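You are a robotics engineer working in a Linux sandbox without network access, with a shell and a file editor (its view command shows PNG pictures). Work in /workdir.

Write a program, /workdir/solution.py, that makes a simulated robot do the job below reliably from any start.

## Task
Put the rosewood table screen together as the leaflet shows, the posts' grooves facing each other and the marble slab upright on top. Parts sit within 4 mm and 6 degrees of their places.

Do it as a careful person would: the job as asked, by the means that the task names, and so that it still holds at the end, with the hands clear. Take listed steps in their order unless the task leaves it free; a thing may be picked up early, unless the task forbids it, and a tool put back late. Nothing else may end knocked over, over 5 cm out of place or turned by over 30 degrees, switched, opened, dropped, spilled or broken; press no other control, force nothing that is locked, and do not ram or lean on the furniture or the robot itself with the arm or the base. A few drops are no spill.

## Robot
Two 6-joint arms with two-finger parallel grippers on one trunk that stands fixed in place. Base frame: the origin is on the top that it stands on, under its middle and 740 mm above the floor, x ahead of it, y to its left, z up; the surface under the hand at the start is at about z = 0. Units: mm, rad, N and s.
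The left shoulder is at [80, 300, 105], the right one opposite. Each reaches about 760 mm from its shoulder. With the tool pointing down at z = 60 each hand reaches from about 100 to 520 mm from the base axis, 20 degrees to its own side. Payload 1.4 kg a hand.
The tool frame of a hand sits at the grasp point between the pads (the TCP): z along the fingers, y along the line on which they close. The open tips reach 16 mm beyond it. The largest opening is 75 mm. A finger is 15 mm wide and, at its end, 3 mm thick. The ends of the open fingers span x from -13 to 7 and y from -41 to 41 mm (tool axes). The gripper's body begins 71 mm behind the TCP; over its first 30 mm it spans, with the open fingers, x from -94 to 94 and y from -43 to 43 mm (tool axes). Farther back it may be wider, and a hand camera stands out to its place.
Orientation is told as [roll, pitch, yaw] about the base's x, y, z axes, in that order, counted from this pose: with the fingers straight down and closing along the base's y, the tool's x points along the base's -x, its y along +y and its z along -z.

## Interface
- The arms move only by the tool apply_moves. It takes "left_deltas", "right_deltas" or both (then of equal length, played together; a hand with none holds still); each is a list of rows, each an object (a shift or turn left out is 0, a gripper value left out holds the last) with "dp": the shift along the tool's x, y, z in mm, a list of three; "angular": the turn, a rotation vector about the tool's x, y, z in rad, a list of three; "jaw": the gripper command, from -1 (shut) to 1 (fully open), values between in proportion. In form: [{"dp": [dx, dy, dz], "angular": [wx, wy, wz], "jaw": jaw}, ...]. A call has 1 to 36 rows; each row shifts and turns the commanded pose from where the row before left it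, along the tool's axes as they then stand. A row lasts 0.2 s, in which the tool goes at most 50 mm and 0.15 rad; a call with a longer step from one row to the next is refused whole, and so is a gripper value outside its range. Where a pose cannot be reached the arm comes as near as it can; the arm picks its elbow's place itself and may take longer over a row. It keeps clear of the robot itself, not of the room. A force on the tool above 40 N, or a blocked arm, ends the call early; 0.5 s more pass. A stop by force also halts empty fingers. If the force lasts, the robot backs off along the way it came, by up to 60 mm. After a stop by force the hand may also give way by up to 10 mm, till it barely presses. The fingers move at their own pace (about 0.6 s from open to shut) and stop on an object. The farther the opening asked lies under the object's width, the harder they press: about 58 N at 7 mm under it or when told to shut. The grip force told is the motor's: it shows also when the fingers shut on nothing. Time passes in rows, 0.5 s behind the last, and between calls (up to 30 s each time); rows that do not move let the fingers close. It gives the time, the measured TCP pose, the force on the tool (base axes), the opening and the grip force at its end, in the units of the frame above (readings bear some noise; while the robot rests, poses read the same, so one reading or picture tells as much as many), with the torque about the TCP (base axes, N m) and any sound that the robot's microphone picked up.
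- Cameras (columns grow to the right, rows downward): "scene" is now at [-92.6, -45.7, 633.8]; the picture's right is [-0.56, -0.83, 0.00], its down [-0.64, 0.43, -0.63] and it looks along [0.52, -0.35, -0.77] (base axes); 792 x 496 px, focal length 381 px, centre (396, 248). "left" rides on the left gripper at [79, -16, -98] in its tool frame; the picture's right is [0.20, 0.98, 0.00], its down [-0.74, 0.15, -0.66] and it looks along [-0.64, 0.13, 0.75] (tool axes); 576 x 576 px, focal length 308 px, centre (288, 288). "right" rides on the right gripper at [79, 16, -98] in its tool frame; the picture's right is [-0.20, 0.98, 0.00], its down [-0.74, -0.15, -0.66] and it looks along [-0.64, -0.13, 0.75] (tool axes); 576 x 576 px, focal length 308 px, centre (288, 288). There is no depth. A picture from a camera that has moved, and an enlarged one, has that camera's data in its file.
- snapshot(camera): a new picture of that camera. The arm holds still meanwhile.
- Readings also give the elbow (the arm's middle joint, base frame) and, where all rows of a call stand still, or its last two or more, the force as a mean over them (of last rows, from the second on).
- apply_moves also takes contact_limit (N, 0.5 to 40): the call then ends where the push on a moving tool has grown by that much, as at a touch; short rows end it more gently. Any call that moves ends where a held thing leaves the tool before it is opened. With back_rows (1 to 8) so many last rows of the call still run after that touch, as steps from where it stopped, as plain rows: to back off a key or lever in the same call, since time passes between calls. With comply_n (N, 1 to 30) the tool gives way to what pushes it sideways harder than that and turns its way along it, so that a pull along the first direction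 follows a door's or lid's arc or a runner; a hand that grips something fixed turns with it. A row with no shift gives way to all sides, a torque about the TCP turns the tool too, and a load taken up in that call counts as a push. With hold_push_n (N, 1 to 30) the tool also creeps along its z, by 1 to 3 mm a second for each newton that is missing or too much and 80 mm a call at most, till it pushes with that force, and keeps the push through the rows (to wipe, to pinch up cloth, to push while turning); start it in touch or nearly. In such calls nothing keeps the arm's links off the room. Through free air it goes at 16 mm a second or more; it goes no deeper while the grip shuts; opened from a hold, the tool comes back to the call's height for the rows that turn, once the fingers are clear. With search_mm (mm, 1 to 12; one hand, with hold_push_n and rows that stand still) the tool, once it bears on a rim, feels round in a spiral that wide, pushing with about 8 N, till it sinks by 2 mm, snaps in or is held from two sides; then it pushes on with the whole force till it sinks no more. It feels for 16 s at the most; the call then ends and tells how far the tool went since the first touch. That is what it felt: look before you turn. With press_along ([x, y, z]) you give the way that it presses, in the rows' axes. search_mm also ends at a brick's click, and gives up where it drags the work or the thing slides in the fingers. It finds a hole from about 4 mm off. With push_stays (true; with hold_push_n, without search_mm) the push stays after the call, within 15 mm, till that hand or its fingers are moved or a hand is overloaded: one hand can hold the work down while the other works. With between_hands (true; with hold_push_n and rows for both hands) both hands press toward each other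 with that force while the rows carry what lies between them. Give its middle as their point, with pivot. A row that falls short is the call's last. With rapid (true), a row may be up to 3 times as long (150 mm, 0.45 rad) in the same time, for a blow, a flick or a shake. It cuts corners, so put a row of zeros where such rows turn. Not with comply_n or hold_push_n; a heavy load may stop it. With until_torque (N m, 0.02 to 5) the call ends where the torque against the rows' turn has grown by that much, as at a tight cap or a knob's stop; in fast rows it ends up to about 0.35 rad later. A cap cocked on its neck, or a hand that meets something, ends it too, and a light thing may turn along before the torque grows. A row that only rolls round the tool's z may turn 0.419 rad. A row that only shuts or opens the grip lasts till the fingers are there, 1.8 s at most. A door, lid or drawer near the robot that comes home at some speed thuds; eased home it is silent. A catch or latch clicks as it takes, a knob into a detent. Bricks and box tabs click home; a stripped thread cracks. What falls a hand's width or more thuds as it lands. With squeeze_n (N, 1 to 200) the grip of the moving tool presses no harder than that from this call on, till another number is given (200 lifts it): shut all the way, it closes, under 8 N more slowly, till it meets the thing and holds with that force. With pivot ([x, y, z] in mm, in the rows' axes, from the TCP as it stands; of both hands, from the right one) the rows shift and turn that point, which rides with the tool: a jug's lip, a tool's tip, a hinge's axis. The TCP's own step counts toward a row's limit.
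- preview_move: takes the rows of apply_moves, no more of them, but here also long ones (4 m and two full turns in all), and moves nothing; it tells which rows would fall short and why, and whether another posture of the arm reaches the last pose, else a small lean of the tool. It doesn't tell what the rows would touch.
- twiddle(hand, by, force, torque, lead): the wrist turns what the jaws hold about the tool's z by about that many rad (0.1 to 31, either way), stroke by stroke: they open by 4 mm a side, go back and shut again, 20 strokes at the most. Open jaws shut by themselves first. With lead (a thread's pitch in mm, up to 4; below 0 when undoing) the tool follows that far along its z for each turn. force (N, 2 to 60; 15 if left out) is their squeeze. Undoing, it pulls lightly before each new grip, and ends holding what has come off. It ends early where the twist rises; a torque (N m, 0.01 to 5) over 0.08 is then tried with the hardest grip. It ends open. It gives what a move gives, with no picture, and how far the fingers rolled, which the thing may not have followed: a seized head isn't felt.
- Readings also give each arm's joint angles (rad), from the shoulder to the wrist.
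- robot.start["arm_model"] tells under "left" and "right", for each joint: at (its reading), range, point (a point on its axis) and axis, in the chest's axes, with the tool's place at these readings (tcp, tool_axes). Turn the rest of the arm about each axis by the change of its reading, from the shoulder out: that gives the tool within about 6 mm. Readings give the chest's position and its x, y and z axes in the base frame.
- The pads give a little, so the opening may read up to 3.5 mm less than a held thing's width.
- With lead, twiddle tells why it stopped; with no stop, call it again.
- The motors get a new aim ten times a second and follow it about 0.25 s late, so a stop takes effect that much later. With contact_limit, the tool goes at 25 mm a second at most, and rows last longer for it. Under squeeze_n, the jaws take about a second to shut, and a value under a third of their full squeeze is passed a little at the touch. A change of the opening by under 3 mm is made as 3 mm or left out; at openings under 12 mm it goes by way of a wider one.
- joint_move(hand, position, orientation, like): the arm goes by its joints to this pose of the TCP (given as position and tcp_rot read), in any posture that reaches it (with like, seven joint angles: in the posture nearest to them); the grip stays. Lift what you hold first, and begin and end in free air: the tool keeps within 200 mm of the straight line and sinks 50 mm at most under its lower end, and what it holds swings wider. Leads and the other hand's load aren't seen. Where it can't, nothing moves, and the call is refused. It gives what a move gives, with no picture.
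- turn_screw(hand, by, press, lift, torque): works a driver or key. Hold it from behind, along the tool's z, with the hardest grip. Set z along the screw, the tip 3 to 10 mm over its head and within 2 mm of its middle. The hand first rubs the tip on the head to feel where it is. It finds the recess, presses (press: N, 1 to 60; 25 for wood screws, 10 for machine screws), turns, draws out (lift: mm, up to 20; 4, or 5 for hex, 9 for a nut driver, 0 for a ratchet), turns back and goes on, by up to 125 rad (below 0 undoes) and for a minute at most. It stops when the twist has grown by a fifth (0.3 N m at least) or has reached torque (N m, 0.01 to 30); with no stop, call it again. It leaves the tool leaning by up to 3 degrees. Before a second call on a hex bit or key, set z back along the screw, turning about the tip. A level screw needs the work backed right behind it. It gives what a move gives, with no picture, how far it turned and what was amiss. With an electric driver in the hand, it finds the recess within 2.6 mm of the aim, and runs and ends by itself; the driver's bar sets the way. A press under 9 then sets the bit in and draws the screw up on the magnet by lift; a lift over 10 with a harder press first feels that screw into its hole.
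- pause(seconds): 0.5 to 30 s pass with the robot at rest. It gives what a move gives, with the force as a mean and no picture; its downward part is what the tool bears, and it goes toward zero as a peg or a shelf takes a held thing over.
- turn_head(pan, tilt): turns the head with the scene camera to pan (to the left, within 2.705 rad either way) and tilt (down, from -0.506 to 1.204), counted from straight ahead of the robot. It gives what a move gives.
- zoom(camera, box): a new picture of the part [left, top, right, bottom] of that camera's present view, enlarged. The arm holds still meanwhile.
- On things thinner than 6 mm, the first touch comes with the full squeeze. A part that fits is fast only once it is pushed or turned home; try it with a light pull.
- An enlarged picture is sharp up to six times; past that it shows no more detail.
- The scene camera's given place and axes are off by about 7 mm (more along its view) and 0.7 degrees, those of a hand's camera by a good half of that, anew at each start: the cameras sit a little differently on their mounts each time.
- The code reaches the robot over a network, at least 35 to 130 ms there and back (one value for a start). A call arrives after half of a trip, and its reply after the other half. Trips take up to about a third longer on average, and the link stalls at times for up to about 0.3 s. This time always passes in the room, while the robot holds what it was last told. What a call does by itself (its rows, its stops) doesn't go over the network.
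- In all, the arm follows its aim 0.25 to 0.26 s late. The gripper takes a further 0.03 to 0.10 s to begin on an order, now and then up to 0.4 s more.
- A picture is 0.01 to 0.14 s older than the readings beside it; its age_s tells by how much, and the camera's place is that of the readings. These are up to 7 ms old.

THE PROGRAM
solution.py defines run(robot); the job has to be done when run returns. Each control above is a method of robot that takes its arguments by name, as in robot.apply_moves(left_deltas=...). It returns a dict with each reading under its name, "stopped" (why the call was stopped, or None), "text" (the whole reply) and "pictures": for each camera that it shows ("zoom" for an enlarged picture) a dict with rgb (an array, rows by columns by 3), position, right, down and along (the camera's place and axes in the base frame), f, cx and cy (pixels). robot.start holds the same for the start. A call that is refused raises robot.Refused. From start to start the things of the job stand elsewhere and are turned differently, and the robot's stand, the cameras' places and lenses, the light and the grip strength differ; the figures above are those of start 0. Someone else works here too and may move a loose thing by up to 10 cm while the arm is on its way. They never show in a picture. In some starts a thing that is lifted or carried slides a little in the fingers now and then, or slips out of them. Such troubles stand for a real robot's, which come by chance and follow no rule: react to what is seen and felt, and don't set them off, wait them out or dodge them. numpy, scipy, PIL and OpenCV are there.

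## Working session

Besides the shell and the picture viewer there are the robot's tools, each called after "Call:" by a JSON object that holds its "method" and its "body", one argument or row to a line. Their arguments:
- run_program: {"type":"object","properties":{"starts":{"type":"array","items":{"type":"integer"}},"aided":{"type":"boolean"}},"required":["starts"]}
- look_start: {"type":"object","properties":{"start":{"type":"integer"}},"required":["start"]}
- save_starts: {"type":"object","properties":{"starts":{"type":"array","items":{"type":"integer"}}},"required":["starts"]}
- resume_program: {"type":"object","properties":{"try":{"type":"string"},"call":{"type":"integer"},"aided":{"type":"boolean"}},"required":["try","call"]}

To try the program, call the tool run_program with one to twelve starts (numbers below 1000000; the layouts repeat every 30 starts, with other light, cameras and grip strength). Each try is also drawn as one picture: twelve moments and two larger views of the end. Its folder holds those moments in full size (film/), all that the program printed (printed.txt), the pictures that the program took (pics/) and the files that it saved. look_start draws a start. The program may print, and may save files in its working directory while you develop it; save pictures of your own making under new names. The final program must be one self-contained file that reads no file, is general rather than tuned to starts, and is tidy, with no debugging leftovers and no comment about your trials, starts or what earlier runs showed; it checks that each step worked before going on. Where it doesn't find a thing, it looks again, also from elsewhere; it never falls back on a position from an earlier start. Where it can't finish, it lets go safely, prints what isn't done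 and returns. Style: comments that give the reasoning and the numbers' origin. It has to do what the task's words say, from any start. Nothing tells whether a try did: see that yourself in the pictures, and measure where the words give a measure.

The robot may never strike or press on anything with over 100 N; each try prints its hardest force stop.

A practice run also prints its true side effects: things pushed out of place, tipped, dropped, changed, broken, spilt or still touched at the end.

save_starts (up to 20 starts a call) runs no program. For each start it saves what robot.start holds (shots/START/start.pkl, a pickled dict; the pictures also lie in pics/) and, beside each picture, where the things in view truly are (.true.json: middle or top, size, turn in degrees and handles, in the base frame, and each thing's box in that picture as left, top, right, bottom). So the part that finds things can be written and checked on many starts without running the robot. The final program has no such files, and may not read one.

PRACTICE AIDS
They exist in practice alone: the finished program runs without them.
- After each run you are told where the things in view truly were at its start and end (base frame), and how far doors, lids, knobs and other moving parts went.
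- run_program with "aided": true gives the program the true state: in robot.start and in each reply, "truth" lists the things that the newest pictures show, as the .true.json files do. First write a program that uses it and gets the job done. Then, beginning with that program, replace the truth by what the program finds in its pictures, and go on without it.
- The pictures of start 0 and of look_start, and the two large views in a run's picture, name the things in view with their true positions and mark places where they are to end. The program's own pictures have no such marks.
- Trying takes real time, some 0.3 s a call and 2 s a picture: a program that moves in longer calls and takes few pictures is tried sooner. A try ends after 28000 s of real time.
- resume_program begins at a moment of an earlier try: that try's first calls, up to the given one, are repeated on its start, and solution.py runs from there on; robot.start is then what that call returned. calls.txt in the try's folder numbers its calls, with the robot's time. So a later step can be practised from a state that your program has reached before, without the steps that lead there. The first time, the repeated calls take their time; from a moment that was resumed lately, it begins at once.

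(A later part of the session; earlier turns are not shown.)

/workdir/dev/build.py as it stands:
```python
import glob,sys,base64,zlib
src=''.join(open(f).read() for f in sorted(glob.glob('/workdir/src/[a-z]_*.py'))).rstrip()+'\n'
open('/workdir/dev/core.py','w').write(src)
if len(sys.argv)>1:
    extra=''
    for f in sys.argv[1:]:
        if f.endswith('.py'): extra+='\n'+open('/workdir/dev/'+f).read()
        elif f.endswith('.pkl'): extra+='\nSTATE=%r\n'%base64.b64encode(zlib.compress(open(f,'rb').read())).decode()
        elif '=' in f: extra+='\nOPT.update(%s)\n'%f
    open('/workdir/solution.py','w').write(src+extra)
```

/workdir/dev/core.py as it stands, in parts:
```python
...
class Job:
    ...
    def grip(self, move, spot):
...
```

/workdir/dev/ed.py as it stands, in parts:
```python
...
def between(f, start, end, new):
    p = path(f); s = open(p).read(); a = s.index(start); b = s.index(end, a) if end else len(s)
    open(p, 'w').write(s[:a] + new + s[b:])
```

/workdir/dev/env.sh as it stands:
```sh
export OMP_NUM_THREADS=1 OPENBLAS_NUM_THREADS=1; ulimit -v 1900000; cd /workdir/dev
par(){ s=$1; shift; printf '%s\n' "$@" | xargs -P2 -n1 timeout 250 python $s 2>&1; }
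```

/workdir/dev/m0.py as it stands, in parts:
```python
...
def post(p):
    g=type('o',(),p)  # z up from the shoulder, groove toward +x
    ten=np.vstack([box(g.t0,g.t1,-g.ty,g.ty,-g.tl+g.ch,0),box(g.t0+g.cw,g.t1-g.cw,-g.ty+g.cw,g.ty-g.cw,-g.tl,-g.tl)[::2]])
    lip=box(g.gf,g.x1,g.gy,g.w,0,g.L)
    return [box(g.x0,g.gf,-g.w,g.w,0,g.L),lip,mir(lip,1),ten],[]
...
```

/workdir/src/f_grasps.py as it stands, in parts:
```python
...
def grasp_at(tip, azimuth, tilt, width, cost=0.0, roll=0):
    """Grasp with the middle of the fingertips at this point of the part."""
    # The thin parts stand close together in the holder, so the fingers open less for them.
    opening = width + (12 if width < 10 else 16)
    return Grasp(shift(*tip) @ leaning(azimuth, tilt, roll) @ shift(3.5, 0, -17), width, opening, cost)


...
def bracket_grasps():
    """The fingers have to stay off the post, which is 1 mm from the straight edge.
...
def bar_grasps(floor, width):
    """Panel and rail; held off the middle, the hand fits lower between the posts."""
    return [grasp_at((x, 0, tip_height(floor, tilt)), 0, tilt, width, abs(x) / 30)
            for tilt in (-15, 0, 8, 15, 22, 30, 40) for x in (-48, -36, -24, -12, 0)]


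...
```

```bash
cd /workdir; cat src/h_arm.py src/i_eyes.py
```

```text
# ---------------------------------------------------------------------------------------------
# Moving an arm
# ---------------------------------------------------------------------------------------------

MOST_ROWS = 36
CREEP = 3.0            # mm a row; at this even pace the joints' friction stays the same
RUN_UP = 12.0          # mm of such motion after which the friction has settled
# N mm per rad, from pressing on the table.  The wrist is little more than a hinge.
STIFFNESS = np.array([80e3, 80e3, 80e3, 8e3, 8e3, 8e3])
# rad by which friction holds each joint short of its aim, and more for each N m that it bears;
# from moving the joints to and fro.
FRICTION = np.array([4, 3, 4, 5, 5, 5]) / 1000
FRICTION_PER_TORQUE = np.array([0, 1.2, 0.3, 0, 0, 0]) / 1000


class Arm:
    """Goals are true poses of the tool.  The aim sent to the motors differs from the goal by the
    believed error of the readings, and by a lead that makes up for friction and sag."""

    def __init__(self, robot, belief, side):
        self.robot, self.belief, self.side, self.nominal = robot, belief, side, NOMINAL[side]
        self.mirror = np.array([-1, 1, 1, 1, -1, -1]) if side == 'left' else np.ones(6)
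        self.squeezing = False
        self.restart(robot.start)
        # At the start the fingertips are within some millimetres of where they are read.
        belief.observe(None, side, self.aim, np.diag([1, 1, 1, 0, 0, 0]) / 4.0 ** 2)

    def reading(self, reply):
        rotation = Rotation.from_euler('xyz', reply[f'{self.side}_tcp_rot']).as_matrix()
        return make_pose(rotation, reply[f'{self.side}_position']) @ FINGERS_DOWN

    def restart(self, reply):
        """At the start and after a stop the robot aims at where the arm is."""
        self.aim = self.reading(reply)
        self.note(reply)
        self.goal, self.heading, self.lead = self.joints(), np.zeros(6), np.zeros(6)

    def note(self, reply):
        """Take in a reply.  Joint and tool readings bear separate noise, so both are used."""
        told = np.array(reply[f'{self.side}_joint angles'])
        told = self.mirror * np.r_[told[[0, 1, 3, 4]], np.pi / 2 - told[5], -told[6]]
        solved = self.nominal.joints(self.reading(reply))
        self.note_joints(told if np.isnan(solved).any() else (told + solved) / 2,
                         reply[f'{self.side}_gripper_width'])

    def note_joints(self, joints, opening):
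        self.belief.read_arm(self.side, joints, self.nominal.joints(self.aim), opening)

    def pose(self):
        return self.belief.pose(self.side)

    def joints(self):
        return self.belief.joints[self.side]

    def opening(self):
        return self.belief.opening[self.side]

    def check(self, reply):
        if reply['stopped']:
            self.restart(reply)
            raise Trouble(f"the {self.side} arm was {reply['stopped']}")
        self.note(reply)

    def play(self, rows):
        self.check(self.robot.apply_moves(**{f'{self.side}_deltas': rows}))

    def anchor(self):
        """Rows only add to the robot's own aim, which is not told; a joint move sets it outright."""
        q = self.goal * self.mirror
        with contextlib.suppress(self.robot.Refused):
            self.check(self.robot.joint_move(
                hand=self.side, position=self.aim[:3, 3].tolist(),
                orientation=Rotation.from_matrix((self.aim @ FINGERS_DOWN)[:3, :3]).as_euler('xyz').tolist(),
                like=[q[0], q[1], 0.0, q[2], q[3], np.pi / 2 - q[4], -q[5]]))

    def set_opening(self, opening):
        self.squeezing = opening == 0
        self.play([{'jaw': 2 * opening / WIDEST - 1}])

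    def bracing(self, q, newtons, point):
        """The lead with which this point of the tool pushes straight up, without moving."""
        links = self.nominal.links(q)
        point = links[-1][:3] @ [*point, 1]
        return newtons / STIFFNESS * [np.cross(link[:3, axis], point - link[:3, 3])[2]
                                      for link, axis in zip(links, JOINT_AXES)]

    def follow(self, way, push=0.0, point=(0, 0, 0)):
        """Lead the joints through these readings, one to a row, and push a point of the tool down."""
        aims = [self.aim]
        for q in way:
            # Friction changes sides as soon as a joint turns back.
            self.heading, self.goal = np.clip(self.heading + (q - self.goal) / 0.002, -1, 1), q
            friction = FRICTION + FRICTION_PER_TORQUE * np.abs(self.belief.torques(self.side, q))
            q = (q + self.lead + friction * self.heading
                 + self.bracing(q, *self.belief.load[self.side]) - self.bracing(q, push, point))
            aim = self.nominal.tool(np.clip(q, JOINT_LOW + 0.005, JOINT_HIGH - 0.005))
            aims.extend(straight(aims[-1], aim, 45.0, 0.145))
        motions = [untwist(inverse(a) @ b).tolist() for a, b in zip(aims, aims[1:])]
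        for first in range(0, len(motions), MOST_ROWS):
            self.aim = aims[:first + MOST_ROWS + 1][-1]
            self.play([{'dp': motion[:3], 'angular': motion[3:]} for motion in motions[first:first + MOST_ROWS]])

    def joints_for(self, goal):
        """What the joints will read when the tool is truly at the goal."""
        q = self.joints()
        for _ in range(2):
            q = self.belief.linkage(self.side, q).joints(goal)
            if slack(q) < -0.02:
                raise Trouble(f'a pose is out of reach of the {self.side} arm')
        return q

    def line(self, goals, step=CREEP, push=0.0, point=(0, 0, 0)):
        """Go straight to one goal or through several, at this many mm a row, pushing a point down."""
        corners = [self.goal, *map(self.joints_for, np.reshape(goals, (-1, 4, 4)))]
        way = []
        for a, b in zip(corners, corners[1:]):
            poses = straight(self.nominal.tool(a), self.nominal.tool(b), step, step / 100)
            way += [*self.nominal.joints(poses[:-1]), b]
        self.follow([q for q in way if np.isfinite(q).all()], push, point)

    def swing(self, corners):
        """Go through these joint readings, all joints evenly; only for free air."""
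        self.lead = np.zeros(6)
        for corner in corners:
            self.follow(self.nominal.between(self.goal, corner, 30))
        self.anchor()

    def rear(self):
        """Raise the hand by some 40 mm with the shoulder alone, which is always within reach."""
        self.follow(self.nominal.between(self.goal, self.goal - [0, 0.12, 0, 0, 0, 0], 8))

    def travel(self, space, q, skin, margins):
        """Go round the obstacles to these joint angles, keeping the widest margin that allows it."""
        for margin in margins:
            corners = space.route(self.joints(), q, skin, margin)
            if corners:
                self.swing(corners)
                return True
        return False

    def miss(self, goal, point=(0, 0, 0)):
        """From where this point of the tool is, to where it should be."""
        return (goal - self.pose())[:3] @ [*point, 1]

    def learn(self, goal, share=1.0):
        """Add a share of what the joints fall short of the goal to the lead."""
        self.lead = np.clip(self.lead + share * (self.joints_for(goal) - self.joints()), -0.06, 0.06)

    def settle(self, goal, back, tolerance, point=(0, 0, 0)):
        """Come to the goal from the direction `back`, until the point is true across that direction.

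        Friction is known only roughly.  Arriving just as the arm will go on makes what is left of
        it repeat, so that the lead can take it out.  Every move also scatters by up to 1 mm, so
        later rounds count for less.
        """
        for share in (1.0, 0.7, 0.5, 0.5):
            self.line([shift(*RUN_UP * unit(back)) @ goal, goal])
            miss = self.miss(goal, point)
            close = np.linalg.norm(np.cross(miss, unit(back))) < tolerance and np.linalg.norm(miss) < 2 * tolerance
            self.learn(goal, 0.5 if close else share)
            if close:
                return


# ---------------------------------------------------------------------------------------------
# Looking
# ---------------------------------------------------------------------------------------------

# Share of a model's edges that a fit finds: 0.4 to 0.85 if it is true, by the light; at most 0.33
# after a wide search in a wrong place, and under 0.2 on the bare table.
FOUND, STILL_THERE = 0.45, 0.27
LIKELY = {'leaflet': 0.15, 'post': 0.62, 'rail': 0.62}    # colour scores worth a closer look; else 0.5
HEAD_TILT = 0.887      # shows the table from the robot's foot to the leaflet
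THINGS = ('holder', 'leaflet1', 'leaflet2', 'stand', 'post1', 'post2', 'rail', *SLOTS)


def node_of(camera):
    return f'{camera} camera'


def verdict(fit):
    """Whether a thing is there by this fit: True, False, or None if too little of it shows."""
    if fit is None or fit.shown < 0.12 and fit.support < 0.6:
        return None
    return True if fit.support > STILL_THERE else False if fit.shown > 0.3 else None


class Eyes:
    def __init__(self, robot, belief, arms):
        self.robot, self.belief, self.arms = robot, belief, arms
        self.lenses = {camera: View(node_of(camera), picture) for camera, picture in robot.start['pictures'].items()}
        self.mounts = {}
        self.contents = {'holder': SLOTS}    # what stands in the things that are yet to be found
        # The mounts are off by some 7 mm and 0.7 degrees, the hands' by half of that; most along the view.
        belief.put('head', None, camera_pose(robot.start['pictures']['scene']), spread(0.3, 0.03))
        belief.put(node_of('scene'), 'head', np.eye(4), spread([4, 4, 8], 0.5))

    def mount(self, side):
        """Learn where a resting hand's camera is said to sit."""
        picture = self.robot.snapshot(camera=side)['pictures'][side]
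        self.mounts[side] = inverse(NOMINAL[side].tool(self.belief.joints[side])) @ camera_pose(picture)
        self.belief.put(node_of(side), side, self.mounts[side], spread([2.5, 2.5, 5], 0.3))

    def view(self, camera, window=None):
        if window is None:
            picture = self.robot.snapshot(camera=camera)['pictures'][camera]
        else:
            picture = self.robot.zoom(camera=camera, box=window)['pictures']['zoom']
        if camera in SIDES:
            joints = NOMINAL[camera].joints(camera_pose(picture) @ inverse(self.mounts[camera]))
            if np.isfinite(joints).all():
                self.arms[camera].note_joints(joints, self.belief.opening[camera])
        return View(node_of(camera), picture, window and self.lenses[camera].grey)

    def turn_head(self, pan, tilt=HEAD_TILT):
        self.robot.turn_head(pan=float(pan), tilt=float(tilt))
        picture = self.robot.snapshot(camera='scene')['pictures']['scene']
        self.belief.put('head', None, camera_pose(picture), spread(0.3, 0.03))
        return View(node_of('scene'), picture)

    def close_up(self, camera, points, margin):
        """An enlarged view of these points of the base frame, with some mm round them."""
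        lens = self.lenses[camera]
        seen = apply(inverse(self.belief.pose(lens.camera)), points)
        if camera == 'scene' and not lens.covers(seen, 25).all():
            x, y, z = points.mean(0) - self.belief.pose('head')[:3, 3]
            self.turn_head(np.arctan2(y, x), min(np.arctan2(-z, np.hypot(x, y)), 1.2))
            seen = apply(inverse(self.belief.pose(lens.camera)), points)
        pixels, border = lens.project(seen), margin * lens.focal / np.maximum(seen[:, 2:], 50)
        low, high = np.clip([(pixels - border).min(0), (pixels + border).max(0)], 0, lens.size)
        share = max(((high - low) / lens.size).max(), 1 / 5)
        if share > 0.9:
            return self.view(camera)
        low = np.clip((low + high - share * lens.size) / 2, 0, (1 - share) * lens.size)
        return self.view(camera, np.r_[low, low + share * lens.size].round().tolist())

    def corners(self, names):
        return np.vstack([apply(self.belief.pose(name), shape_of(name).corners) for name in names])

    def freedoms(self, name):
        """Covariances of how a thing may have moved, when it has: the likely way first."""
        parent, pose = self.belief.parent[name], self.belief.local[name]
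        if parent is None:
            return [on_table(name, pose, 10, 6)]
        if parent in SIDES:
            # Between the pads it slides downward, and swings about the line on which they close.
            down = np.r_[unit(self.belief.pose(parent)[2, :3] * [1, 0, 1]), 0, 0, 0]
            slides = spread([1.2, 0.5, 1.2], np.array([2, 5, 2])) + 7 ** 2 * np.outer(down, down)
            return [adjoint(inverse(pose)) @ cov @ adjoint(inverse(pose)).T
                    for cov in (slides, spread([9, 1, 9], np.array([5, 10, 5])))]
        if parent == 'holder':    # its slots are wide enough to lean in
            return [spread([0.7, 0.8, 0.4], np.array([6, 1.5, 1.5])), spread([2, 2, 5], np.array([10, 4, 3]))]
        return [spread([0.6, 0.8, height], 1.5) for height in (3, 15 if name in BARS else 6)]

    def around(self, eye):
        """The bodies other than the camera's own housing."""
        return [(owner, body, pose) for owner, body, pose in self.belief.bodies()
                if not body.holds(apply(inverse(pose), eye[None, :3, 3]), 3.0)[0]]

    def model(self, view, name):
        """The thing with all that stands in it, and whatever may hide them in this view."""
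        belief, family = self.belief, self.belief.family(name)
        members = [(shape_of(member), np.eye(4) if member == name else belief.local[member]) for member in family]
        eye = belief.pose(view.camera)
        others = [(body, inverse(eye) @ pose, 8.0 if owner in SIDES and node_of(owner) != view.camera else 1.0)
                  for owner, body, pose in self.around(eye) if owner not in family]
        return members, others

    def fit(self, view, name, slack_cov=0.0):
        members, others = self.model(view, name)
        expected = self.belief.relative(view.camera, name)[0]
        return fit_model(view, members, expected, self.belief.doubt(view.camera, name) + slack_cov, others)

    def recognise(self, view, name):
        """Correct the belief by this view of a thing.  True, False, or None if too little shows."""
        freedoms = self.freedoms(name)
        self.belief.loosen(name, 0.04 ** 2 * freedoms[0])
        fit, taken = self.fit(view, name), 0.0
        least = STILL_THERE if self.belief.parent[name] in SIDES else FOUND    # the grip tells that it is there
        for freedom in freedoms:
            moved = fit and self.fit(view, name, freedom)
            if moved and moved.shown > 0.12 and moved.support > least and outdoes(view, moved, fit):
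                fit, taken = moved, freedom
        self.belief.loosen(name, taken)
        if verdict(fit):
            self.belief.observe(view.camera, name, fit.pose, fit.information)
        return verdict(fit)

    def view_of(self, camera, names):
        doubt = max(np.sqrt(self.belief.doubt(node_of(camera), name).diagonal()[:3].max()) for name in names)
        points = self.corners([member for name in names for member in self.belief.family(name)])
        return self.close_up(camera, points, 14 + 2.5 * doubt)

    def look(self, camera, names):
        """Look at the things in one picture; tells for each whether it was there."""
        view = self.view_of(camera, names)
        return {name: self.recognise(view, name) for name in names}

    def has_risen(self, camera, name):
        """Whether a thing that should lie on the table is seen to have been pulled up."""
        view = self.close_up(camera, self.corners([name]), 40)
        down, up = self.fit(view, name), self.fit(view, name, spread([1.5, 1.5, 15], np.array([3, 3, 1])))
        return bool(down and up and outdoes(view, up, down) and (self.belief.pose(view.camera) @ up.pose)[2, 3] > 7)

    def forget(self, name):
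        self.contents[name] = {member: self.belief.local[member] for member in self.belief.family(name)[1:]}
        self.belief.drop(name)

    def on_table(self):
        return [name for name in self.belief.things() if self.belief.parent[name] is None and kind_of(name) != 'leaflet']

    def review(self):
        """Look again at all that is known, and forget what has gone."""
        for name in self.on_table():
            view = self.view_of('scene', [name])
            if self.recognise(view, name) is False:
                self.forget(name)
                continue
            # Parts that stand in it are partly hidden: good enough to count them, not to measure them.
            for member in self.belief.family(name)[1:]:
                if verdict(self.fit(view, member)) is False and self.recognise(view, member) is False:
                    self.forget(member)

    def missing(self, kind=None):
        """The things to be looked for; what stands in a missing thing will be found with it."""
        elsewhere = [member for name, members in self.contents.items() if name not in self.belief.parent
                     for member in members]
        return [name for name in THINGS if kind in (None, kind_of(name))
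                and name not in self.belief.parent and name not in elsewhere]

    def lacking(self):
        """A leaflet is only an obstacle, and one that the head cannot see is out of the way."""
        return [name for name in self.missing() if kind_of(name) != 'leaflet']

    def suppose(self, name, parent, pose):
        self.belief.put(name, parent, pose, spread(0.1, 0.1))
        self.belief.loosen(name, self.freedoms(name)[-1])
        for member, place in self.contents.get(name, {}).items():
            self.belief.put(member, name, place, spread([0.7, 0.7, 0.3], 0.8))

    def credit(self, view, name, fit):
        """The support of a fit, raised or lowered by how well the colours agree with it."""
        members, others = self.model(view, name)
        others = [(shape, fit.pose @ place) for shape, place in members[1:]] + [other[:2] for other in others]
        return fit.support + 0.4 * (colour_match(view, shape_of(name), fit.pose, others) - 0.7)

    def identify(self, camera, guesses):
        """Enlarge the place of these guesses (kind, parent, pose) and take the one that fits best."""
        points = [apply(self.belief.pose(parent) @ pose, SHAPES[kind].corners) for kind, parent, pose in guesses]
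        view, trials = self.close_up(camera, np.vstack(points), 30), []
        for kind, parent, pose in guesses:
            for name in self.missing(kind)[:1]:
                self.suppose(name, parent, pose)
                fit = self.fit(view, name)
                if fit and fit.shown > 0.35 and self.credit(view, name, fit) > FOUND:
                    trials.append((fit, name, parent, pose))
                self.belief.drop(name)
        if trials:
            # Each edge that is found speaks for a model, and each that is missing against it.
            fit, name, *place = max(trials, key=lambda trial: (trial[0].support - STILL_THERE) * trial[0].edges.weights.sum())
            self.suppose(name, *place)
            self.belief.observe(view.camera, name, fit.pose, fit.information)

    def try_usual_places(self, camera):
        """A lost part may well be in its slot or in its seat."""
        for parent, places in (('holder', SLOTS), ('stand', SEATS)):
            for seat, pose in places.items():
                kind = kind_of(seat)
                taken = any(gap(pose, self.belief.local[name])[0] < 10 for name in self.belief.family(parent)[1:])
                if parent in self.belief.parent and self.missing(kind) and not taken:
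                    poses = pose @ turn(Z, np.arange(4 if kind == 'post' else 1) * 90 * DEG)
                    self.identify(camera, [(kind, parent, turned) for turned in poses])

    def survey(self):
        """Search the whole table with the head's camera."""
        if not self.lacking():
            return
        shots = [(self.turn_head(pan), self.belief.pose('head')) for pan in (0.35, -0.7)]
        for kind in dict.fromkeys(map(kind_of, THINGS)):
            for view, head in shots:
                self.comb('scene', view, head @ self.belief.local[view.camera], kind)
        self.try_usual_places('scene')

    def glance(self, side):
        """Take in all that a hand's camera sees."""
        view = self.view(side)
        for name in self.on_table():
            self.recognise(view, name)
        for kind in dict.fromkeys(map(kind_of, self.lacking())):
            self.comb(side, view, self.belief.pose(view.camera), kind)

    def in_sight(self, side, q, points):
        """For each posture, which points the hand's camera would see well."""
        cameras = self.belief.linkage(side).tool(q) @ self.mounts[side]
        rays = points - cameras[:, None, :3, 3]
        seen, distance = rays @ cameras[:, :3, :3], np.linalg.norm(rays, axis=2)
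        # The fingers cover the lower half of the picture.
        return (self.lenses[side].covers(seen, 110) & (seen[..., 1] < 0)
                & (distance < 420) & (rays[..., 2] < -0.55 * distance))

    def hidden(self, points):
        """Which of the points the head's camera cannot see."""
        eye = self.belief.pose(node_of('scene'))[:3, 3]
        hidden = np.zeros(len(points), bool)
        for _, body, pose in self.belief.bodies():
            hidden |= body.hides(apply(inverse(pose), eye[None])[0], apply(inverse(pose), points), 5.0)
            hidden &= ~body.holds(apply(inverse(pose), points), 5.0)
        return hidden

    def comb(self, camera, view, eye, kind):
        """Try the likeliest places for a missing kind of thing in one view."""
        if not self.missing(kind):
            return
        covered = silhouettes(view, eye, [piece[1:] for piece in self.around(eye)], 1)
        found = [place for rest in RESTS.get(kind, ()) for place in search(view, eye, covered, kind, rest)]
        tried = []
        for score, pose in sorted(found, key=lambda place: -place[0]):
            if not self.missing(kind) or len(tried) > 2 or score < LIKELY.get(kind, 0.5):
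                break
            centre = (pose @ [*SHAPES[kind].centre, 1])[None, :3]
            taken = any(shape_of(name).holds(apply(inverse(at), centre), 12.0)[0]
                        for name, at in self.belief.scene().items())
            if not taken and all(np.linalg.norm(centre - other) > 15 for other in tried):
                tried.append(centre)
                self.identify(camera, [(other, None, guess) for other, guess in look_alikes(kind, pose)])


def look_alikes(kind, pose):
    """Kinds and poses that show much the same patch of colour."""
    centre = shift(*(pose @ [*SHAPES[kind].centre, 1])[:2])
    about = centre @ HALF_TURN @ inverse(centre)
    if kind in ('holder', 'stand'):
        return [(kind, pose), (kind, about @ pose)]
    if kind not in ('post', 'rail'):
        return [(kind, pose)]
    length = pose[:3, Z if kind == 'post' else X]
    lying = centre @ turn(Z, np.arctan2(length[1], length[0]))
    return [('rail', lying @ rest) for rest in RESTS['rail']] + [
        ('post', lying @ end @ rest) for rest in RESTS['post'] for end in BOTH_WAYS]
```

```bash
cd /workdir/dev; cat t5.py t9.py; cat dbg.py; grep -n "def leaning" -A12 ../src/*.py
```

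```text
import time,sys
from core import *
import k0,pickle;from lay import *
def world(s,seed=0):
    r=pickle.load(open(f'/workdir/shots/{s}/start.pkl','rb'));P=poses(s)
    if 'post2' not in P: P['post2']=shift(280,-430,0)@turn(Z,1.5)@RESTS['post'][0]
    if 'leaflet1' not in P:
        c=P['stand'][:2,3];P['leaflet1']=shift({19:385,7:500,16:480,12:450,22:440}.get(s,470),c[1])@turn(Z,-np.pi/2)
    q={h:NOMINAL[h].joints(k0.read(r,h)) for h in SIDES};parked={h:np.r_[q[h][0],PARKED[1:]] for h in SIDES}
    reach=np.vstack([apply(T,b.corners) for h in SIDES for qq in (q[h],parked[h]) for b,T in NOMINAL[h].bodies(qq,75)])
    room=Room(Belief(),parked,reach);room.widen(P)
    return P,room
def desc(m):
    g=m.grasp.pose;h=m.goal@g;return f"{m.name}:{m.side[0]}"+(f">({m.goal[0,3]:.0f},{m.goal[1,3]:.0f},{np.degrees(np.arctan2(m.goal[1,0],m.goal[0,0])):.0f})" if not m.seat else '')+f"t{np.degrees(np.arccos(min(1,-h[2,2]))):.0f}"+(f"d{m.drop}" if m.drop else '')
def play(s,stop=99):
    P,room=world(s);standing={};filled=set();out=[];t=time.time();n=0
    for it in range(22):
        if len(filled)==9: break
        pl=Planner(room,P,standing,filled,[])
        if it==stop: return pl
        m=pl.next_move(n<4)
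        if m is None: out.append(f'STUCK{it}');break
        out.append(desc(m))
        if m.name=='stand': P=pl.moved('stand',m.goal).scene;n+=1
        else:
            P={**P,m.name:m.goal}
            if m.seat:
                standing[m.seat]=m.name;L=inverse(P['stand'])@m.goal
                if min(gap(L,SEATS[m.seat]@y)[1] for y in SYMMETRIES[kind_of(m.name)])<.1: filled.add(m.seat)
    import resource;print(s,'%.0fs %dMB'%(time.time()-t,resource.getrusage(0).ru_maxrss/1e3),len(out),' '.join(out).replace('bracket','b').replace('post','p').replace('stand','S'),flush=True)
    return pl
if __name__=='__main__':
  for s in map(int,sys.argv[1:]): play(s)
from t5 import *
for s in map(int,sys.argv[1:]):
    P,room=world(s); H=P['holder']
    print('layout',s,'holder',H[:2,3].round(),round(np.degrees(np.arctan2(H[1,0],H[0,0]))))
    for b in range(1,5):
        n=f'bracket{b}';Q={k:v for k,v in P.items() if kind_of(k) in ('holder','panel','slab','leaflet') or k==n}
        pl=Planner(room,Q,{},set(),[]);out=[]
        for side in SIDES:
            sp=pl.space(side,frozenset([n]))
            for az in (0,180):
                ok=[]
                for tilt in range(-80,81,5):
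                    best=' '
                    for x,z in ((8,20),(8,32),(10,42),(12,50)):
                        g=grasp_at((x if az==0 else x-3.5,0,z),az,tilt,8);h=P[n]@g.pose
                        if np.isfinite(sp.strain(h[None],35,SLACK_NOW)[0]):
                            best='.' if best==' ' else best
                            if np.isfinite(sp.tightness(side,g,h)) and sp.fits(sp.arm.joints(h[None]),open_skin(side,g),2)[0]: best=str(z//10); break
                    ok.append(best)
                out.append(f"{side[0]}{az:<3}|{''.join(ok)}|")
        print(b,*out)

# ======================= development appendix =======================
import pickle as _pk, time as _tm, traceback as _tb, base64 as _b64, zlib as _zl, sys as _sys
np.set_printoptions(precision=1, suppress=True, linewidth=220)
_LOG = open('log.txt', 'w'); _S = dict(calls=0, n=0, t0=_tm.time(), truth=None, t=0, pics=0)
OPT = dict(overlay=True, maxsteps=99)
def L(*a): print(f"[{_S['calls']}]", *a, file=_LOG, flush=True)
_print = print
def P(*a): _print(*a, flush=True); L('##', *a)
def print(*a, **k): _print(*a, **k) if k else P(f"c{_S['calls']}", *a)
def tw(T): return untwist(T) * [1, 1, 1, 1 / DEG, 1 / DEG, 1 / DEG]
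class _Robot:
    def __init__(s, r): s.r = r; s.start = r.start; s.Refused = r.Refused
    def __getattr__(s, n):
        f = getattr(s.r, n)
        def g(**k):
            _S['calls'] += 1; r = f(**k); _S['t'] = r.get('t', _S['t'])
            if n in ('zoom', 'snapshot'): _S['pics'] += 1
            if r.get('truth'): _S['truth'] = r['truth']
            if r.get('stopped'): L('## STOP', n, r['stopped'])
            _S['last'] = r if 'right_ft_force' in r else _S.get('last')
            for key in r:
                if 'sound' in key and r[key]: P('SOUND', r[key])
            return r
        return g
def _overlay(view, members, pose, others, text, size=400):
    edges, _ = visible_edges(view, members, pose, others)
    px = view.project(apply(pose, edges.points)); im = (255 * (view.rgb / 255) ** 0.7).astype(np.uint8)
    if len(px): lo = px.min(0) - 25; hi = px.max(0) + 25; c = (lo + hi) / 2; h = max(hi - lo) / 2
    else: c = view.size / 2; h = max(view.size) / 2
    s = size / (2 * h); M = np.array([[s, 0, size / 2 - s * c[0]], [0, s, size / 2 - s * c[1]]])
    im = cv2.warpAffine(im, M, (size, size), flags=cv2.INTER_CUBIC)
    for p, w in zip(px, edges.weights):
        q = M @ [*p, 1]; cv2.circle(im, (int(round(q[0])), int(round(q[1]))), 0, (0, 255, 0) if w == 1 else (0, 255, 255), 1)
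    cv2.putText(im, text, (3, 12), 0, 0.42, (255, 255, 0), 1)
    return im
_OV = []
def _wrap(cls, name):
    def deco(f):
        o = getattr(cls, name); setattr(cls, name, lambda s, *a, **k: f(o, s, *a, **k))
    return deco
@_wrap(Eyes, 'fit')
def _(o, s, view, name, *a, **k):
    f = o(s, view, name, *a, **k); _S.setdefault('fits', []).append((name, f, s.belief.relative(view.camera, name)[0], s.model(view, name))); return f
def _report(view, res, taken=None):
    fits = _S.pop('fits', []); good = [x for x in fits if x[1]]
    if not good: return
    name, f, exp, (mem, oth) = max(good, key=lambda x: x[1].support if res == 'id' or str(res).startswith('risen') else 2 * (x[1] is taken) + (x is fits[0]))
    txt = f"{len(_OV)} c{_S['calls']} {view.camera[0]} {name} {res}{'-MOVED' if taken else ''} " + '/'.join(f'{x[1].support:.2f}' for x in good) + f' sh{f.shown:.2f}'
    L('  fit', txt, 'f', round(view.focal), tw(inverse(exp) @ f.pose))
    _OV.append(cv2.imencode('.jpg', _overlay(view, mem, f.pose, oth, txt)[..., ::-1], [1, 90])[1])
@_wrap(Eyes, 'recognise')
def _(o, s, view, name, *a, **k):
    _S.pop('fits', None); _S['taken'] = None; r = o(s, view, name, *a, **k); _report(view, r, _S['taken']); return r
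_outdoes = outdoes
def outdoes(view, a, b):
    r = _outdoes(view, a, b)
    if r: _S['taken'] = a
    return r
@_wrap(Eyes, 'credit')
def _(o, s, view, name, fit):
    r = o(s, view, name, fit); L(f'    credit {name} support {fit.support:.2f} match {(r - fit.support) / 0.4 + 0.7:.2f} size {fit.edges.weights.sum():.0f}'); return r
@_wrap(Eyes, 'view')
def _(o, s, *a, **k):
    _S['view'] = o(s, *a, **k); return _S['view']
@_wrap(Eyes, 'identify')
def _(o, s, *a, **k):
    _S.pop('fits', None); r = o(s, *a, **k); _report(_S['view'], 'id'); return r
_OBS = []
@_wrap(Belief, 'observe')
def _(o, s, observer, name, measured, information):
    if observer: _OBS.append(dict(call=_S['calls'], observer=observer, name=name, measured=measured, information=information, parent=s.parent[name], local=s.local[name], cam=s.local[observer],
                     head=s.local.get('head'), joints=dict(s.joints), lag=dict(s.lag), load=dict(s.load)))
    return o(s, observer, name, measured, information)
@_wrap(Arm, 'learn')
def _(o, s, goal, *a):
    L('    learn miss', s.miss(goal), 'lead', s.lead * 1000); return o(s, goal, *a)
@_wrap(Job, 'rub')
def _(o, s, arm, hand, point, hop, radius):
    m = arm.miss(hand, point); r = o(s, arm, hand, point, hop, radius); L('## rub', np.abs(radius).max().round(1), m, '->', arm.miss(hand, point)); _S['seq'][-1] += '*'; return r
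@_wrap(Arm, 'line')
def _(o, s, goals, *a, **k):
    r = o(s, goals, *a, **k); g = np.reshape(goals, (-1, 4, 4))[-1]
    L('   line to', g[:3, 3], 'miss', s.miss(g), 'F', np.array(_S['last'][s.side + '_ft_force']), 'w', round(s.opening(), 1)); return r
@_wrap(Arm, 'settle')
def _(o, s, goal, back, tol, point=(0, 0, 0)):
    r = o(s, goal, back, tol, point); L('   settled', s.miss(goal, point), 'rot', tw(inverse(s.pose()) @ goal)[3:], 'F', np.array(_S['last'][s.side + '_ft_force'])); return r
@_wrap(Arm, 'swing')
def _(o, s, q):
    r = o(s, q); q = q[-1]; L('   swing', s.side, q.round(2).tolist(), 'err mrad', (q - s.joints()) * 1000); return r
@_wrap(Arm, 'set_opening')
def _(o, s, w):
    r = o(s, w); L('   jaw', w, '->', s.opening()); return r
def _desc(m):
    h = m.goal @ m.grasp.pose
    return f"{m.name}:{m.side[0]} -> {m.seat or (m.goal[:2, 3].round().tolist(), round(np.degrees(np.arctan2(m.goal[1, 0], m.goal[0, 0]))))} tilt {np.degrees(np.arccos(min(1,-h[2, 2]))):.0f} drop {m.drop}"
@_wrap(Planner, 'next_move')
def _(o, s, *a, **k):
    t = _tm.time(); m = o(s, *a, **k)
    L(f"## c{_S['calls']} {_tm.time() - _S['t0']:.0f}s plan({_tm.time() - t:.0f}s)", m and _desc(m)); m and L('ways', m.ways); _S.setdefault('seq', []).append(m and m.name[0] + m.name[-1] + m.side[0] + ('' if m.seat else '>')); return m
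@_wrap(Job, 'take_stock')
def _(o, s):
    if s.troubles > OPT.get('maxtroubles', 4): raise SystemError('max troubles')
    L('## take stock'); return o(s)
@_wrap(Job, 'way_down')
def _(o, s, name, spot):
    r = o(s, name, spot)
    if spot.parent == 'stand' and kind_of(name) in BARS: L('   tops', *[(s.belief.local[p] @ [4, 0, 125, 1])[:2] for p in s.posts()])
    return r
@_wrap(Eyes, 'has_risen')
def _(o, s, cam, name):
    _S.pop('fits', None); r = o(s, cam, name); _report(_S['view'], f'risen{r}'); return r
@_wrap(Job, 'step')
def _(o, s):
    _S['n'] += 1
    if _S['n'] > OPT['maxsteps'] or s.troubles > OPT.get('maxtroubles', 4): raise SystemError('max steps')
    _save(s, f"state_{_S['calls']}.pkl")
    for n, T in s.belief.scene().items(): L('  at', n, (T @ [*shape_of(n).centre, 1])[:3], 'rel', tw(s.belief.local[n]))
    return o(s)
class _Pk(_pk.Pickler):
    def persistent_id(s, o):
        if isinstance(o, _Robot): return 'robot'
        if isinstance(o, np.ndarray) and o.ndim == 3 and o.size > 300000: return 'img'
        if isinstance(o, type) and o.__name__ in globals() and globals()[o.__name__] is o and o.__module__ == Job.__module__: return 'cls' + o.__name__
def _dump(o):
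    if isinstance(o, _Robot): return ('@robot',)
    if isinstance(o, Belief) and _S.get('inb'): return ('@belief',)
    if type(o).__name__ in ('Job', 'Belief', 'Arm', 'Eyes', 'View', 'Room'):
        return ('@obj', type(o).__name__, {k: [] if k == 'failed' else _dump(v) for k, v in vars(o).items() if k not in ('rgb', 'channels', 'robot', 'belief', 'arms', 'nominal')})
    if isinstance(o, dict): return {k: _dump(v) if k != 'failed' else [] for k, v in o.items()}
    return o
def _load(o):
    if isinstance(o, tuple) and o and isinstance(o[0], str) and o[0] == '@obj':
        x = object.__new__(globals()[o[1]]); x.__dict__.update({k: _load(v) for k, v in o[2].items()}); return x
    if isinstance(o, dict): return {k: _load(v) for k, v in o.items()}
    return o
def _save(job, path):
    try: _pk.dump(dict(job=_dump(job), belief=_dump(job.belief), arms=_dump(job.arms), calls=_S['calls']), open(path, 'wb'))
    except Exception as e: P('save failed', repr(e))
def _restore(d, robot, job=None):
    d = _load(d); j = d['job']
    if job is not None: job.__dict__.update(vars(j)); j = job
    j.belief = d['belief']; j.arms = d['arms']; _S['calls'] = d['calls']
    for x in (j.eyes, *j.arms.values()): x.robot = robot; x.belief = j.belief
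    j.eyes.arms = j.arms; j.robot = robot; j.room.belief = j.belief
    for k, a in j.arms.items():
        a.nominal = NOMINAL[k]
        if not hasattr(a, 'goal'): a.goal = a.nominal.joints(a.aim); a.heading = np.zeros(6); a.lead = np.zeros(6)
        if np.isscalar(j.belief.load[k]): j.belief.load[k] = NO_LOAD
    return j
STATE = None
_run = run
def run(robot):
    R = _Robot(robot)
    globals().update({k: v for k, v in OPT.items() if k.isupper()})
    if STATE:
        d = _pk.loads(_zl.decompress(_b64.b64decode(STATE)))
        Job.__init__ = lambda s, r: _restore(d, r, s) and None
        Job.wake = lambda s: None
        if not OPT.get('stock'):
            _w, _t = Job.withdraw, Job.take_stock
            def _once(s): Job.withdraw, Job.take_stock = _w, _t
            Job.withdraw = lambda s: None; Job.take_stock = _once
    try: _run(R)
    except Exception as e: P('EXC', repr(e)); L(_tb.format_exc()); isinstance(e, (Trouble, SystemError)) or print(''.join(_tb.format_tb(e.__traceback__)[-2:])[-400:])
    _pk.dump(_OV, open('ov.pkl', 'wb')); _pk.dump(_OBS, open('obs.pkl', 'wb'))
    P(*_S.get('seq', [])); P(f"end calls {_S['calls']} pics {_S['pics']} real {_tm.time() - _S['t0']:.0f}s sim {_S['t']:.0f}s")
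../src/c_body.py:84:def leaning(azimuth, tilt, roll=0):
../src/c_body.py-85-    """Tool whose fingers point down and, by the tilt, toward the azimuth (all in degrees).
../src/c_body.py-86-
../src/c_body.py-87-    With roll 0 the camera is on the side opposite the azimuth: the low side, if tilt > 0.
../src/c_body.py-88-    """
../src/c_body.py-89-    return turn(Z, azimuth * DEG) @ turn(Y, -tilt * DEG) @ FINGERS_DOWN @ turn(Z, roll * DEG)
../src/c_body.py-90-
../src/c_body.py-91-
../src/c_body.py-92-def finger_body(sign):
../src/c_body.py-93-    """A finger in the tool frame, shut; from sections (z, x of the sloping back edge, thickness)."""
../src/c_body.py-94-    pieces = (((17, -13, 3), (-10, -40, 9), (-28, -58, 16)),
../src/c_body.py-95-              ((-28, -58, 16), (-44, -80, 32), (-50, -95, 33), (-60, -95, 33)))
../src/c_body.py-96-    return Body([np.vstack([box((back, 6), (0, sign * thick), [z]) for z, back, thick in sections])
```

```bash
cd /workdir/dev; . ./env.sh; cp -r ../src src_bak5; cat > e1.py <<'EOF'
from ed import *
between('f_grasps.py', 'def bracket_grasps():', 'def bar_grasps(', '''def bracket_grasps():
    """The fingers have to stay off the post, which is 1 mm from the straight edge.

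    Either their sloping back edge is toward it, with the hand tilted so that this edge is
    upright, or their straight front edge is, with the camera above the post.  Where the holder
    allows neither, the bracket is stood on the table for a new grip.
    """
    table = (    # azimuth, places of the fingertips, tilts, cost
        (0, ((8, 20), (8, 30)), (0, 12, 24, 34, 42, 48, 55), 0.0),
        (0, ((3, 15),), (42, 48, 55), 1.0),
        (0, ((8, 40),), (-10, 0, 6, 12, 18, 24, 34, 42, 48, 55, 65, 75), 1.0),
        (0, ((12, 50),), (-10, 0, 8, 15, 22, 30), 1.5),
        (180, ((4.5, 20), (4.5, 30)), (-30, -20, -10, 0), 0.5),
        (180, ((6, 42),), (-50, -40, -30, -20, -10, 0, 10), 1.0),
        (180, ((8, 50),), (-15, -10, -5, 0, 5, 10), 1.5))
    return [grasp_at((x, 0, z), azimuth, tilt, 8, cost)
            for azimuth, tips, tilts, cost in table for x, z in tips for tilt in tilts]


''')
EOF
cat ed.py; python e1.py; python build.py; time (seq 0 29 | xargs -P2 -n1 timeout 280 python t5.py | sort -n > t5.out); cut -c1-230 t5.out
```

```text
def path(f): return f if '/' in f else '/workdir/src/' + f + ('' if f.endswith('.py') else '.py')
def sub(f, *pairs):
    p = path(f); s = open(p).read()
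    for a, b in zip(pairs[::2], pairs[1::2]):
        if s.count(a) != 1: print('!!! NOT APPLIED', f, s.count(a), a[:90]); continue
        s = s.replace(a, b)
    open(p, 'w').write(s)
def between(f, start, end, new):
    p = path(f); s = open(p).read(); a = s.index(start); b = s.index(end, a) if end else len(s)
    open(p, 'w').write(s[:a] + new + s[b:])
0 21s 517MB 14 S:r>(320,-300,-30)t0 p1:rt63 p2:r>(349,-514,43)t0 p2:rt55 p2:rt48 b1:rt55 b2:rt55 b3:r>(130,-70,150)t24 b3:rt0 b4:r>(130,-70,150)t24 b4:rt0 panel:rt22d8 rail:rt30 slab:rt58
1 22s 477MB 13 S:r>(320,-220,-15)t0 p2:rt55 p1:rt63 p1:rt48 b1:rt55 b2:rt55 b3:r>(130,-40,150)t24 b3:rt0 b4:l>(130,-40,-150)t10 b4:rt0 panel:rt22d8 rail:rt30 slab:rt58
2 20s 432MB 14 S:r>(300,-180,180)t0 p2:rt55 p1:r>(205,-319,74)t18 p1:rt55 p1:rt48 b3:rt10 b4:rt10 b1:r>(160,-100,-60)t0 b1:rt10 b2:r>(100,-70,-165)t0 b2:rt0 panel:rt22d8 rail:rt30 slab:rt58
3 25s 447MB 13 S:r>(260,0,-90)t0 p1:rt63 p2:rt63 p2:rt48 b1:lt55 b2:lt48 b3:l>(160,50,-30)t24 b3:rt0 b4:l>(220,230,-90)t24 b4:lt0 panel:lt30d16 rail:rt30 slab:rt82
4 31s 517MB 14 S:r>(300,-220,165)t0 p1:r>(158,-443,-127)t18 p1:rt55 p2:r>(323,-519,36)t0 p2:rt55 p2:rt48 b1:rt55 b2:rt55 b3:lt55 b4:r>(190,-10,-15)t24 b4:rt0 panel:rt22d8 rail:rt30 slab:rt58
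5 14s 479MB 12 p2:rt63 p2:rt48 p1:r>(336,-353,61)t18 p1:rt55 p1:rt48 b1:rt55 b2:rt55 b3:lt55 b4:lt48 panel:rt22d8 rail:rt30 slab:lt70
6 25s 523MB 14 S:r>(320,-360,-45)t0 p2:rt72 p2:rt48 p1:r>(166,-420,48)t18 p1:rt63 p1:rt48 b1:rt55 b2:rt55 b3:r>(250,-70,-30)t24 b3:rt0 b4:r>(250,-10,135)t24 b4:rt0 panel:rt22d8 STUCK13
7 26s 475MB 14 S:r>(360,-240,-15)t0 p2:rt55 p1:r>(195,-393,-85)t18 p1:rt55 p1:rt48 b1:rt55 b3:rt10 b2:r>(160,-130,-15)t24 b2:rt0 b4:l>(100,-40,-150)t10 b4:rt0 panel:rt22d8 rail:rt30 slab:rt58
8 22s 468MB 13 S:r>(300,-220,-15)t0 p1:rt63 p1:rt48 p2:r>(393,-382,64)t0 p2:rt55 p2:rt48 b1:rt55 b2:rt55 b3:lt55 b4:lt55 panel:rt22d8 rail:rt30 slab:rt58
9 21s 459MB 13 S:r>(320,-140,0)t0 p2:rt63 p2:rt48 p1:r>(196,-317,84)t18 p1:rt63 p1:rt48 b1:rt30 b2:rt30 b3:lt55 b4:lt48 panel:rt22d8 rail:rt30 slab:rt58
10 27s 453MB 18 S:r>(240,-40,-90)t20 p2:rt63 p2:rt48 p1:r>(170,-230,112)t20 p1:rt63 p1:rt48 b1:l>(340,-10,15)t24 b1:rt55 b2:l>(340,-10,15)t24 b2:lt55 b3:l>(130,50,-60)t18 b3:rt0 b4:l>(400,200,-90)t18 b4:lt0 panel:lt22d4 rail:rt30 
11 25s 412MB 13 S:r>(240,0,90)t0 p1:rt63 p2:rt63 p2:rt48 b1:lt55 b2:lt55 b3:l>(130,50,-45)t24 b3:rt0 b4:l>(190,170,30)t24 b4:lt0 panel:lt30d16 rail:rt30 slab:rt82
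12 29s 474MB 13 S:r>(200,-500,-90)t0 p1:r>(241,-363,-100)t18 p1:rt55 p2:r>(292,-510,-110)t0 p2:rt55 p2:rt48 b1:rt10 b2:rt10 b3:rt10 b4:rt10 panel:rt22d8 rail:rt22 slab:rt58
13 26s 466MB 12 S:r>(300,-240,-135)t0 p1:r>(202,-348,77)t27 p1:rt55 p2:rt63 p2:rt48 b1:rt10 b2:rt20 b3:rt10 b4:rt10 panel:rt22d8 rail:rt30 slab:rt58
14 30s 475MB 15 rail:r>(310,-70,0)t0 S:r>(340,-180,0)t0 p2:rt55 p1:r>(218,-423,-92)t18 p1:rt55 p1:rt48 b1:rt55 b2:lt48 b3:r>(100,50,120)t24 b3:rt55 b4:r>(100,50,165)t34 b4:rt0 panel:rt22d8 rail:rt22 slab:rt58
15 34s 462MB 19 rail:r>(310,-190,0)t0 S:r>(240,-100,15)t0 p1:rt63 p1:rt48 p2:rt70 p2:rt48 b1:l>(280,110,135)t0 b1:rt55 b2:l>(280,110,135)t0 b2:rt55 b3:l>(280,80,-120)t0 b3:lt48 S:l>(260,-140,30)t44 b4:r>(220,-100,-15)t24 b4:rt0 pa
16 23s 507MB 11 S:r>(300,-200,165)t0 p2:rt63 p1:rt63 p1:rt48 b1:rt55 b2:rt55 b3:lt55 b4:lt55 panel:rt22d8 rail:rt30 slab:lt82
17 29s 471MB 13 rail:r>(430,-520,15)t15 S:r>(340,-400,-60)t0 p1:rt63 p1:rt48 p2:r>(276,-413,61)t20 p2:rt63 p2:rt48 b1:rt55 b2:r>(190,-190,0)t24 b2:rt55 b3:r>(190,-190,120)t24 b3:rt0 STUCK12
18 31s 477MB 11 S:r>(300,-360,0)t0 p2:rt63 S:r>(320,-360,15)t35 p1:r>(374,-509,50)t0 p1:rt55 p1:rt48 b4:rt10 b1:rt10 b3:r>(280,-160,105)t5 b3:rt0 STUCK10
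19 22s 485MB 13 S:r>(260,-420,0)t0 p1:r>(254,-322,-51)t18 p1:rt55 p2:r>(188,-236,-59)t20 p2:rt55 p2:rt48 b1:rt20 b2:rt20 b3:rt10 b4:rt10 panel:rt22d8 rail:rt15 slab:rt58
20 21s 494MB 13 S:r>(320,-220,-15)t0 p2:rt63 p2:rt48 p1:r>(173,-348,76)t18 p1:rt63 p1:rt48 b1:rt55 b2:rt55 b3:lt55 b4:rt10 panel:rt22d8 rail:rt30 slab:rt58
21 24s 459MB 15 S:r>(260,-180,180)t0 p2:rt55 p1:r>(156,-412,-129)t18 p1:rt55 p1:rt48 b1:rt10 b2:rt20 b3:l>(130,20,-60)t24 b3:rt0 b4:l>(130,80,-15)t24 b4:rt0 panel:rt22d8 S:l>(240,-160,-165)t44 rail:rt30 slab:rt58
22 29s 500MB 14 S:r>(320,-440,180)t0 p1:r>(213,-549,1)t0 p1:rt55 p2:r>(327,-524,29)t0 p2:rt55 p2:rt48 b1:rt55 b2:rt55 b4:rt10 b3:r>(130,-40,150)t24 b3:rt0 panel:rt22d8 rail:rt30 slab:rt58
23 24s 471MB 13 S:r>(320,-200,-15)t0 p2:rt55 p1:r>(152,-408,-135)t18 p1:rt55 p1:rt48 b1:rt30 b2:rt30 b3:lt55 b4:l>(220,50,-15)t24 b4:rt0 panel:rt22d8 rail:rt30 slab:rt58
24 21s 470MB 14 S:r>(280,-160,180)t0 p2:rt63 p2:rt48 p1:r>(151,-376,-137)t18 p1:rt63 p1:rt48 b1:rt55 b2:rt55 b3:lt55 b4:r>(190,20,150)t24 b4:rt0 panel:rt22d8 rail:rt30 slab:rt58
25 23s 549MB 13 S:r>(220,-100,15)t0 p1:r>(278,-453,-92)t0 p1:rt55 p2:r>(223,-347,87)t18 p2:rt63 p2:rt48 b1:rt55 b2:rt55 b3:lt55 b4:lt55 panel:rt22d8 rail:rt30 slab:rt58
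26 23s 423MB 15 S:r>(240,-80,-105)t0 p2:rt55 p1:r>(183,-257,97)t20 p1:rt55 p1:rt48 b1:rt20 b2:l>(130,50,-30)t24 b2:rt0 b3:l>(100,110,-120)t18 b3:lt30 b4:l>(130,50,-30)t15 b4:rt0 panel:rt22d8 rail:rt30 slab:rt58
27 34s 474MB 14 S:r>(240,60,165)t20 p1:l>(120,165,-139)t20 p1:lt55 p2:l>(193,237,-87)t20 p2:lt55 p2:lt48 b1:lt55 b2:lt50 b4:lt10 b3:l>(250,170,0)t24 b3:rt55 panel:lt30d16 rail:lt30 slab:lt58
28 31s 482MB 14 S:r>(340,-160,0)t0 p1:r>(199,-333,-80)t18 p1:rt55 p2:rt63 p2:rt48 b1:rt55 b2:rt48 b3:r>(130,-40,150)t24 b3:rt0 b4:r>(100,50,165)t34 b4:rt0 panel:rt22d8 rail:rt30 slab:rt58
29 20s 477MB 12 p1:r>(167,-317,83)t18 p1:rt55 p2:r>(265,-462,32)t0 p2:rt55 p2:rt48 b1:rt55 b2:rt20 b4:rt10 b3:rt10 panel:rt22d8 rail:rt30 slab:rt58
real	6m30.817s
user	12m32.230s
sys	0m14.377s
```

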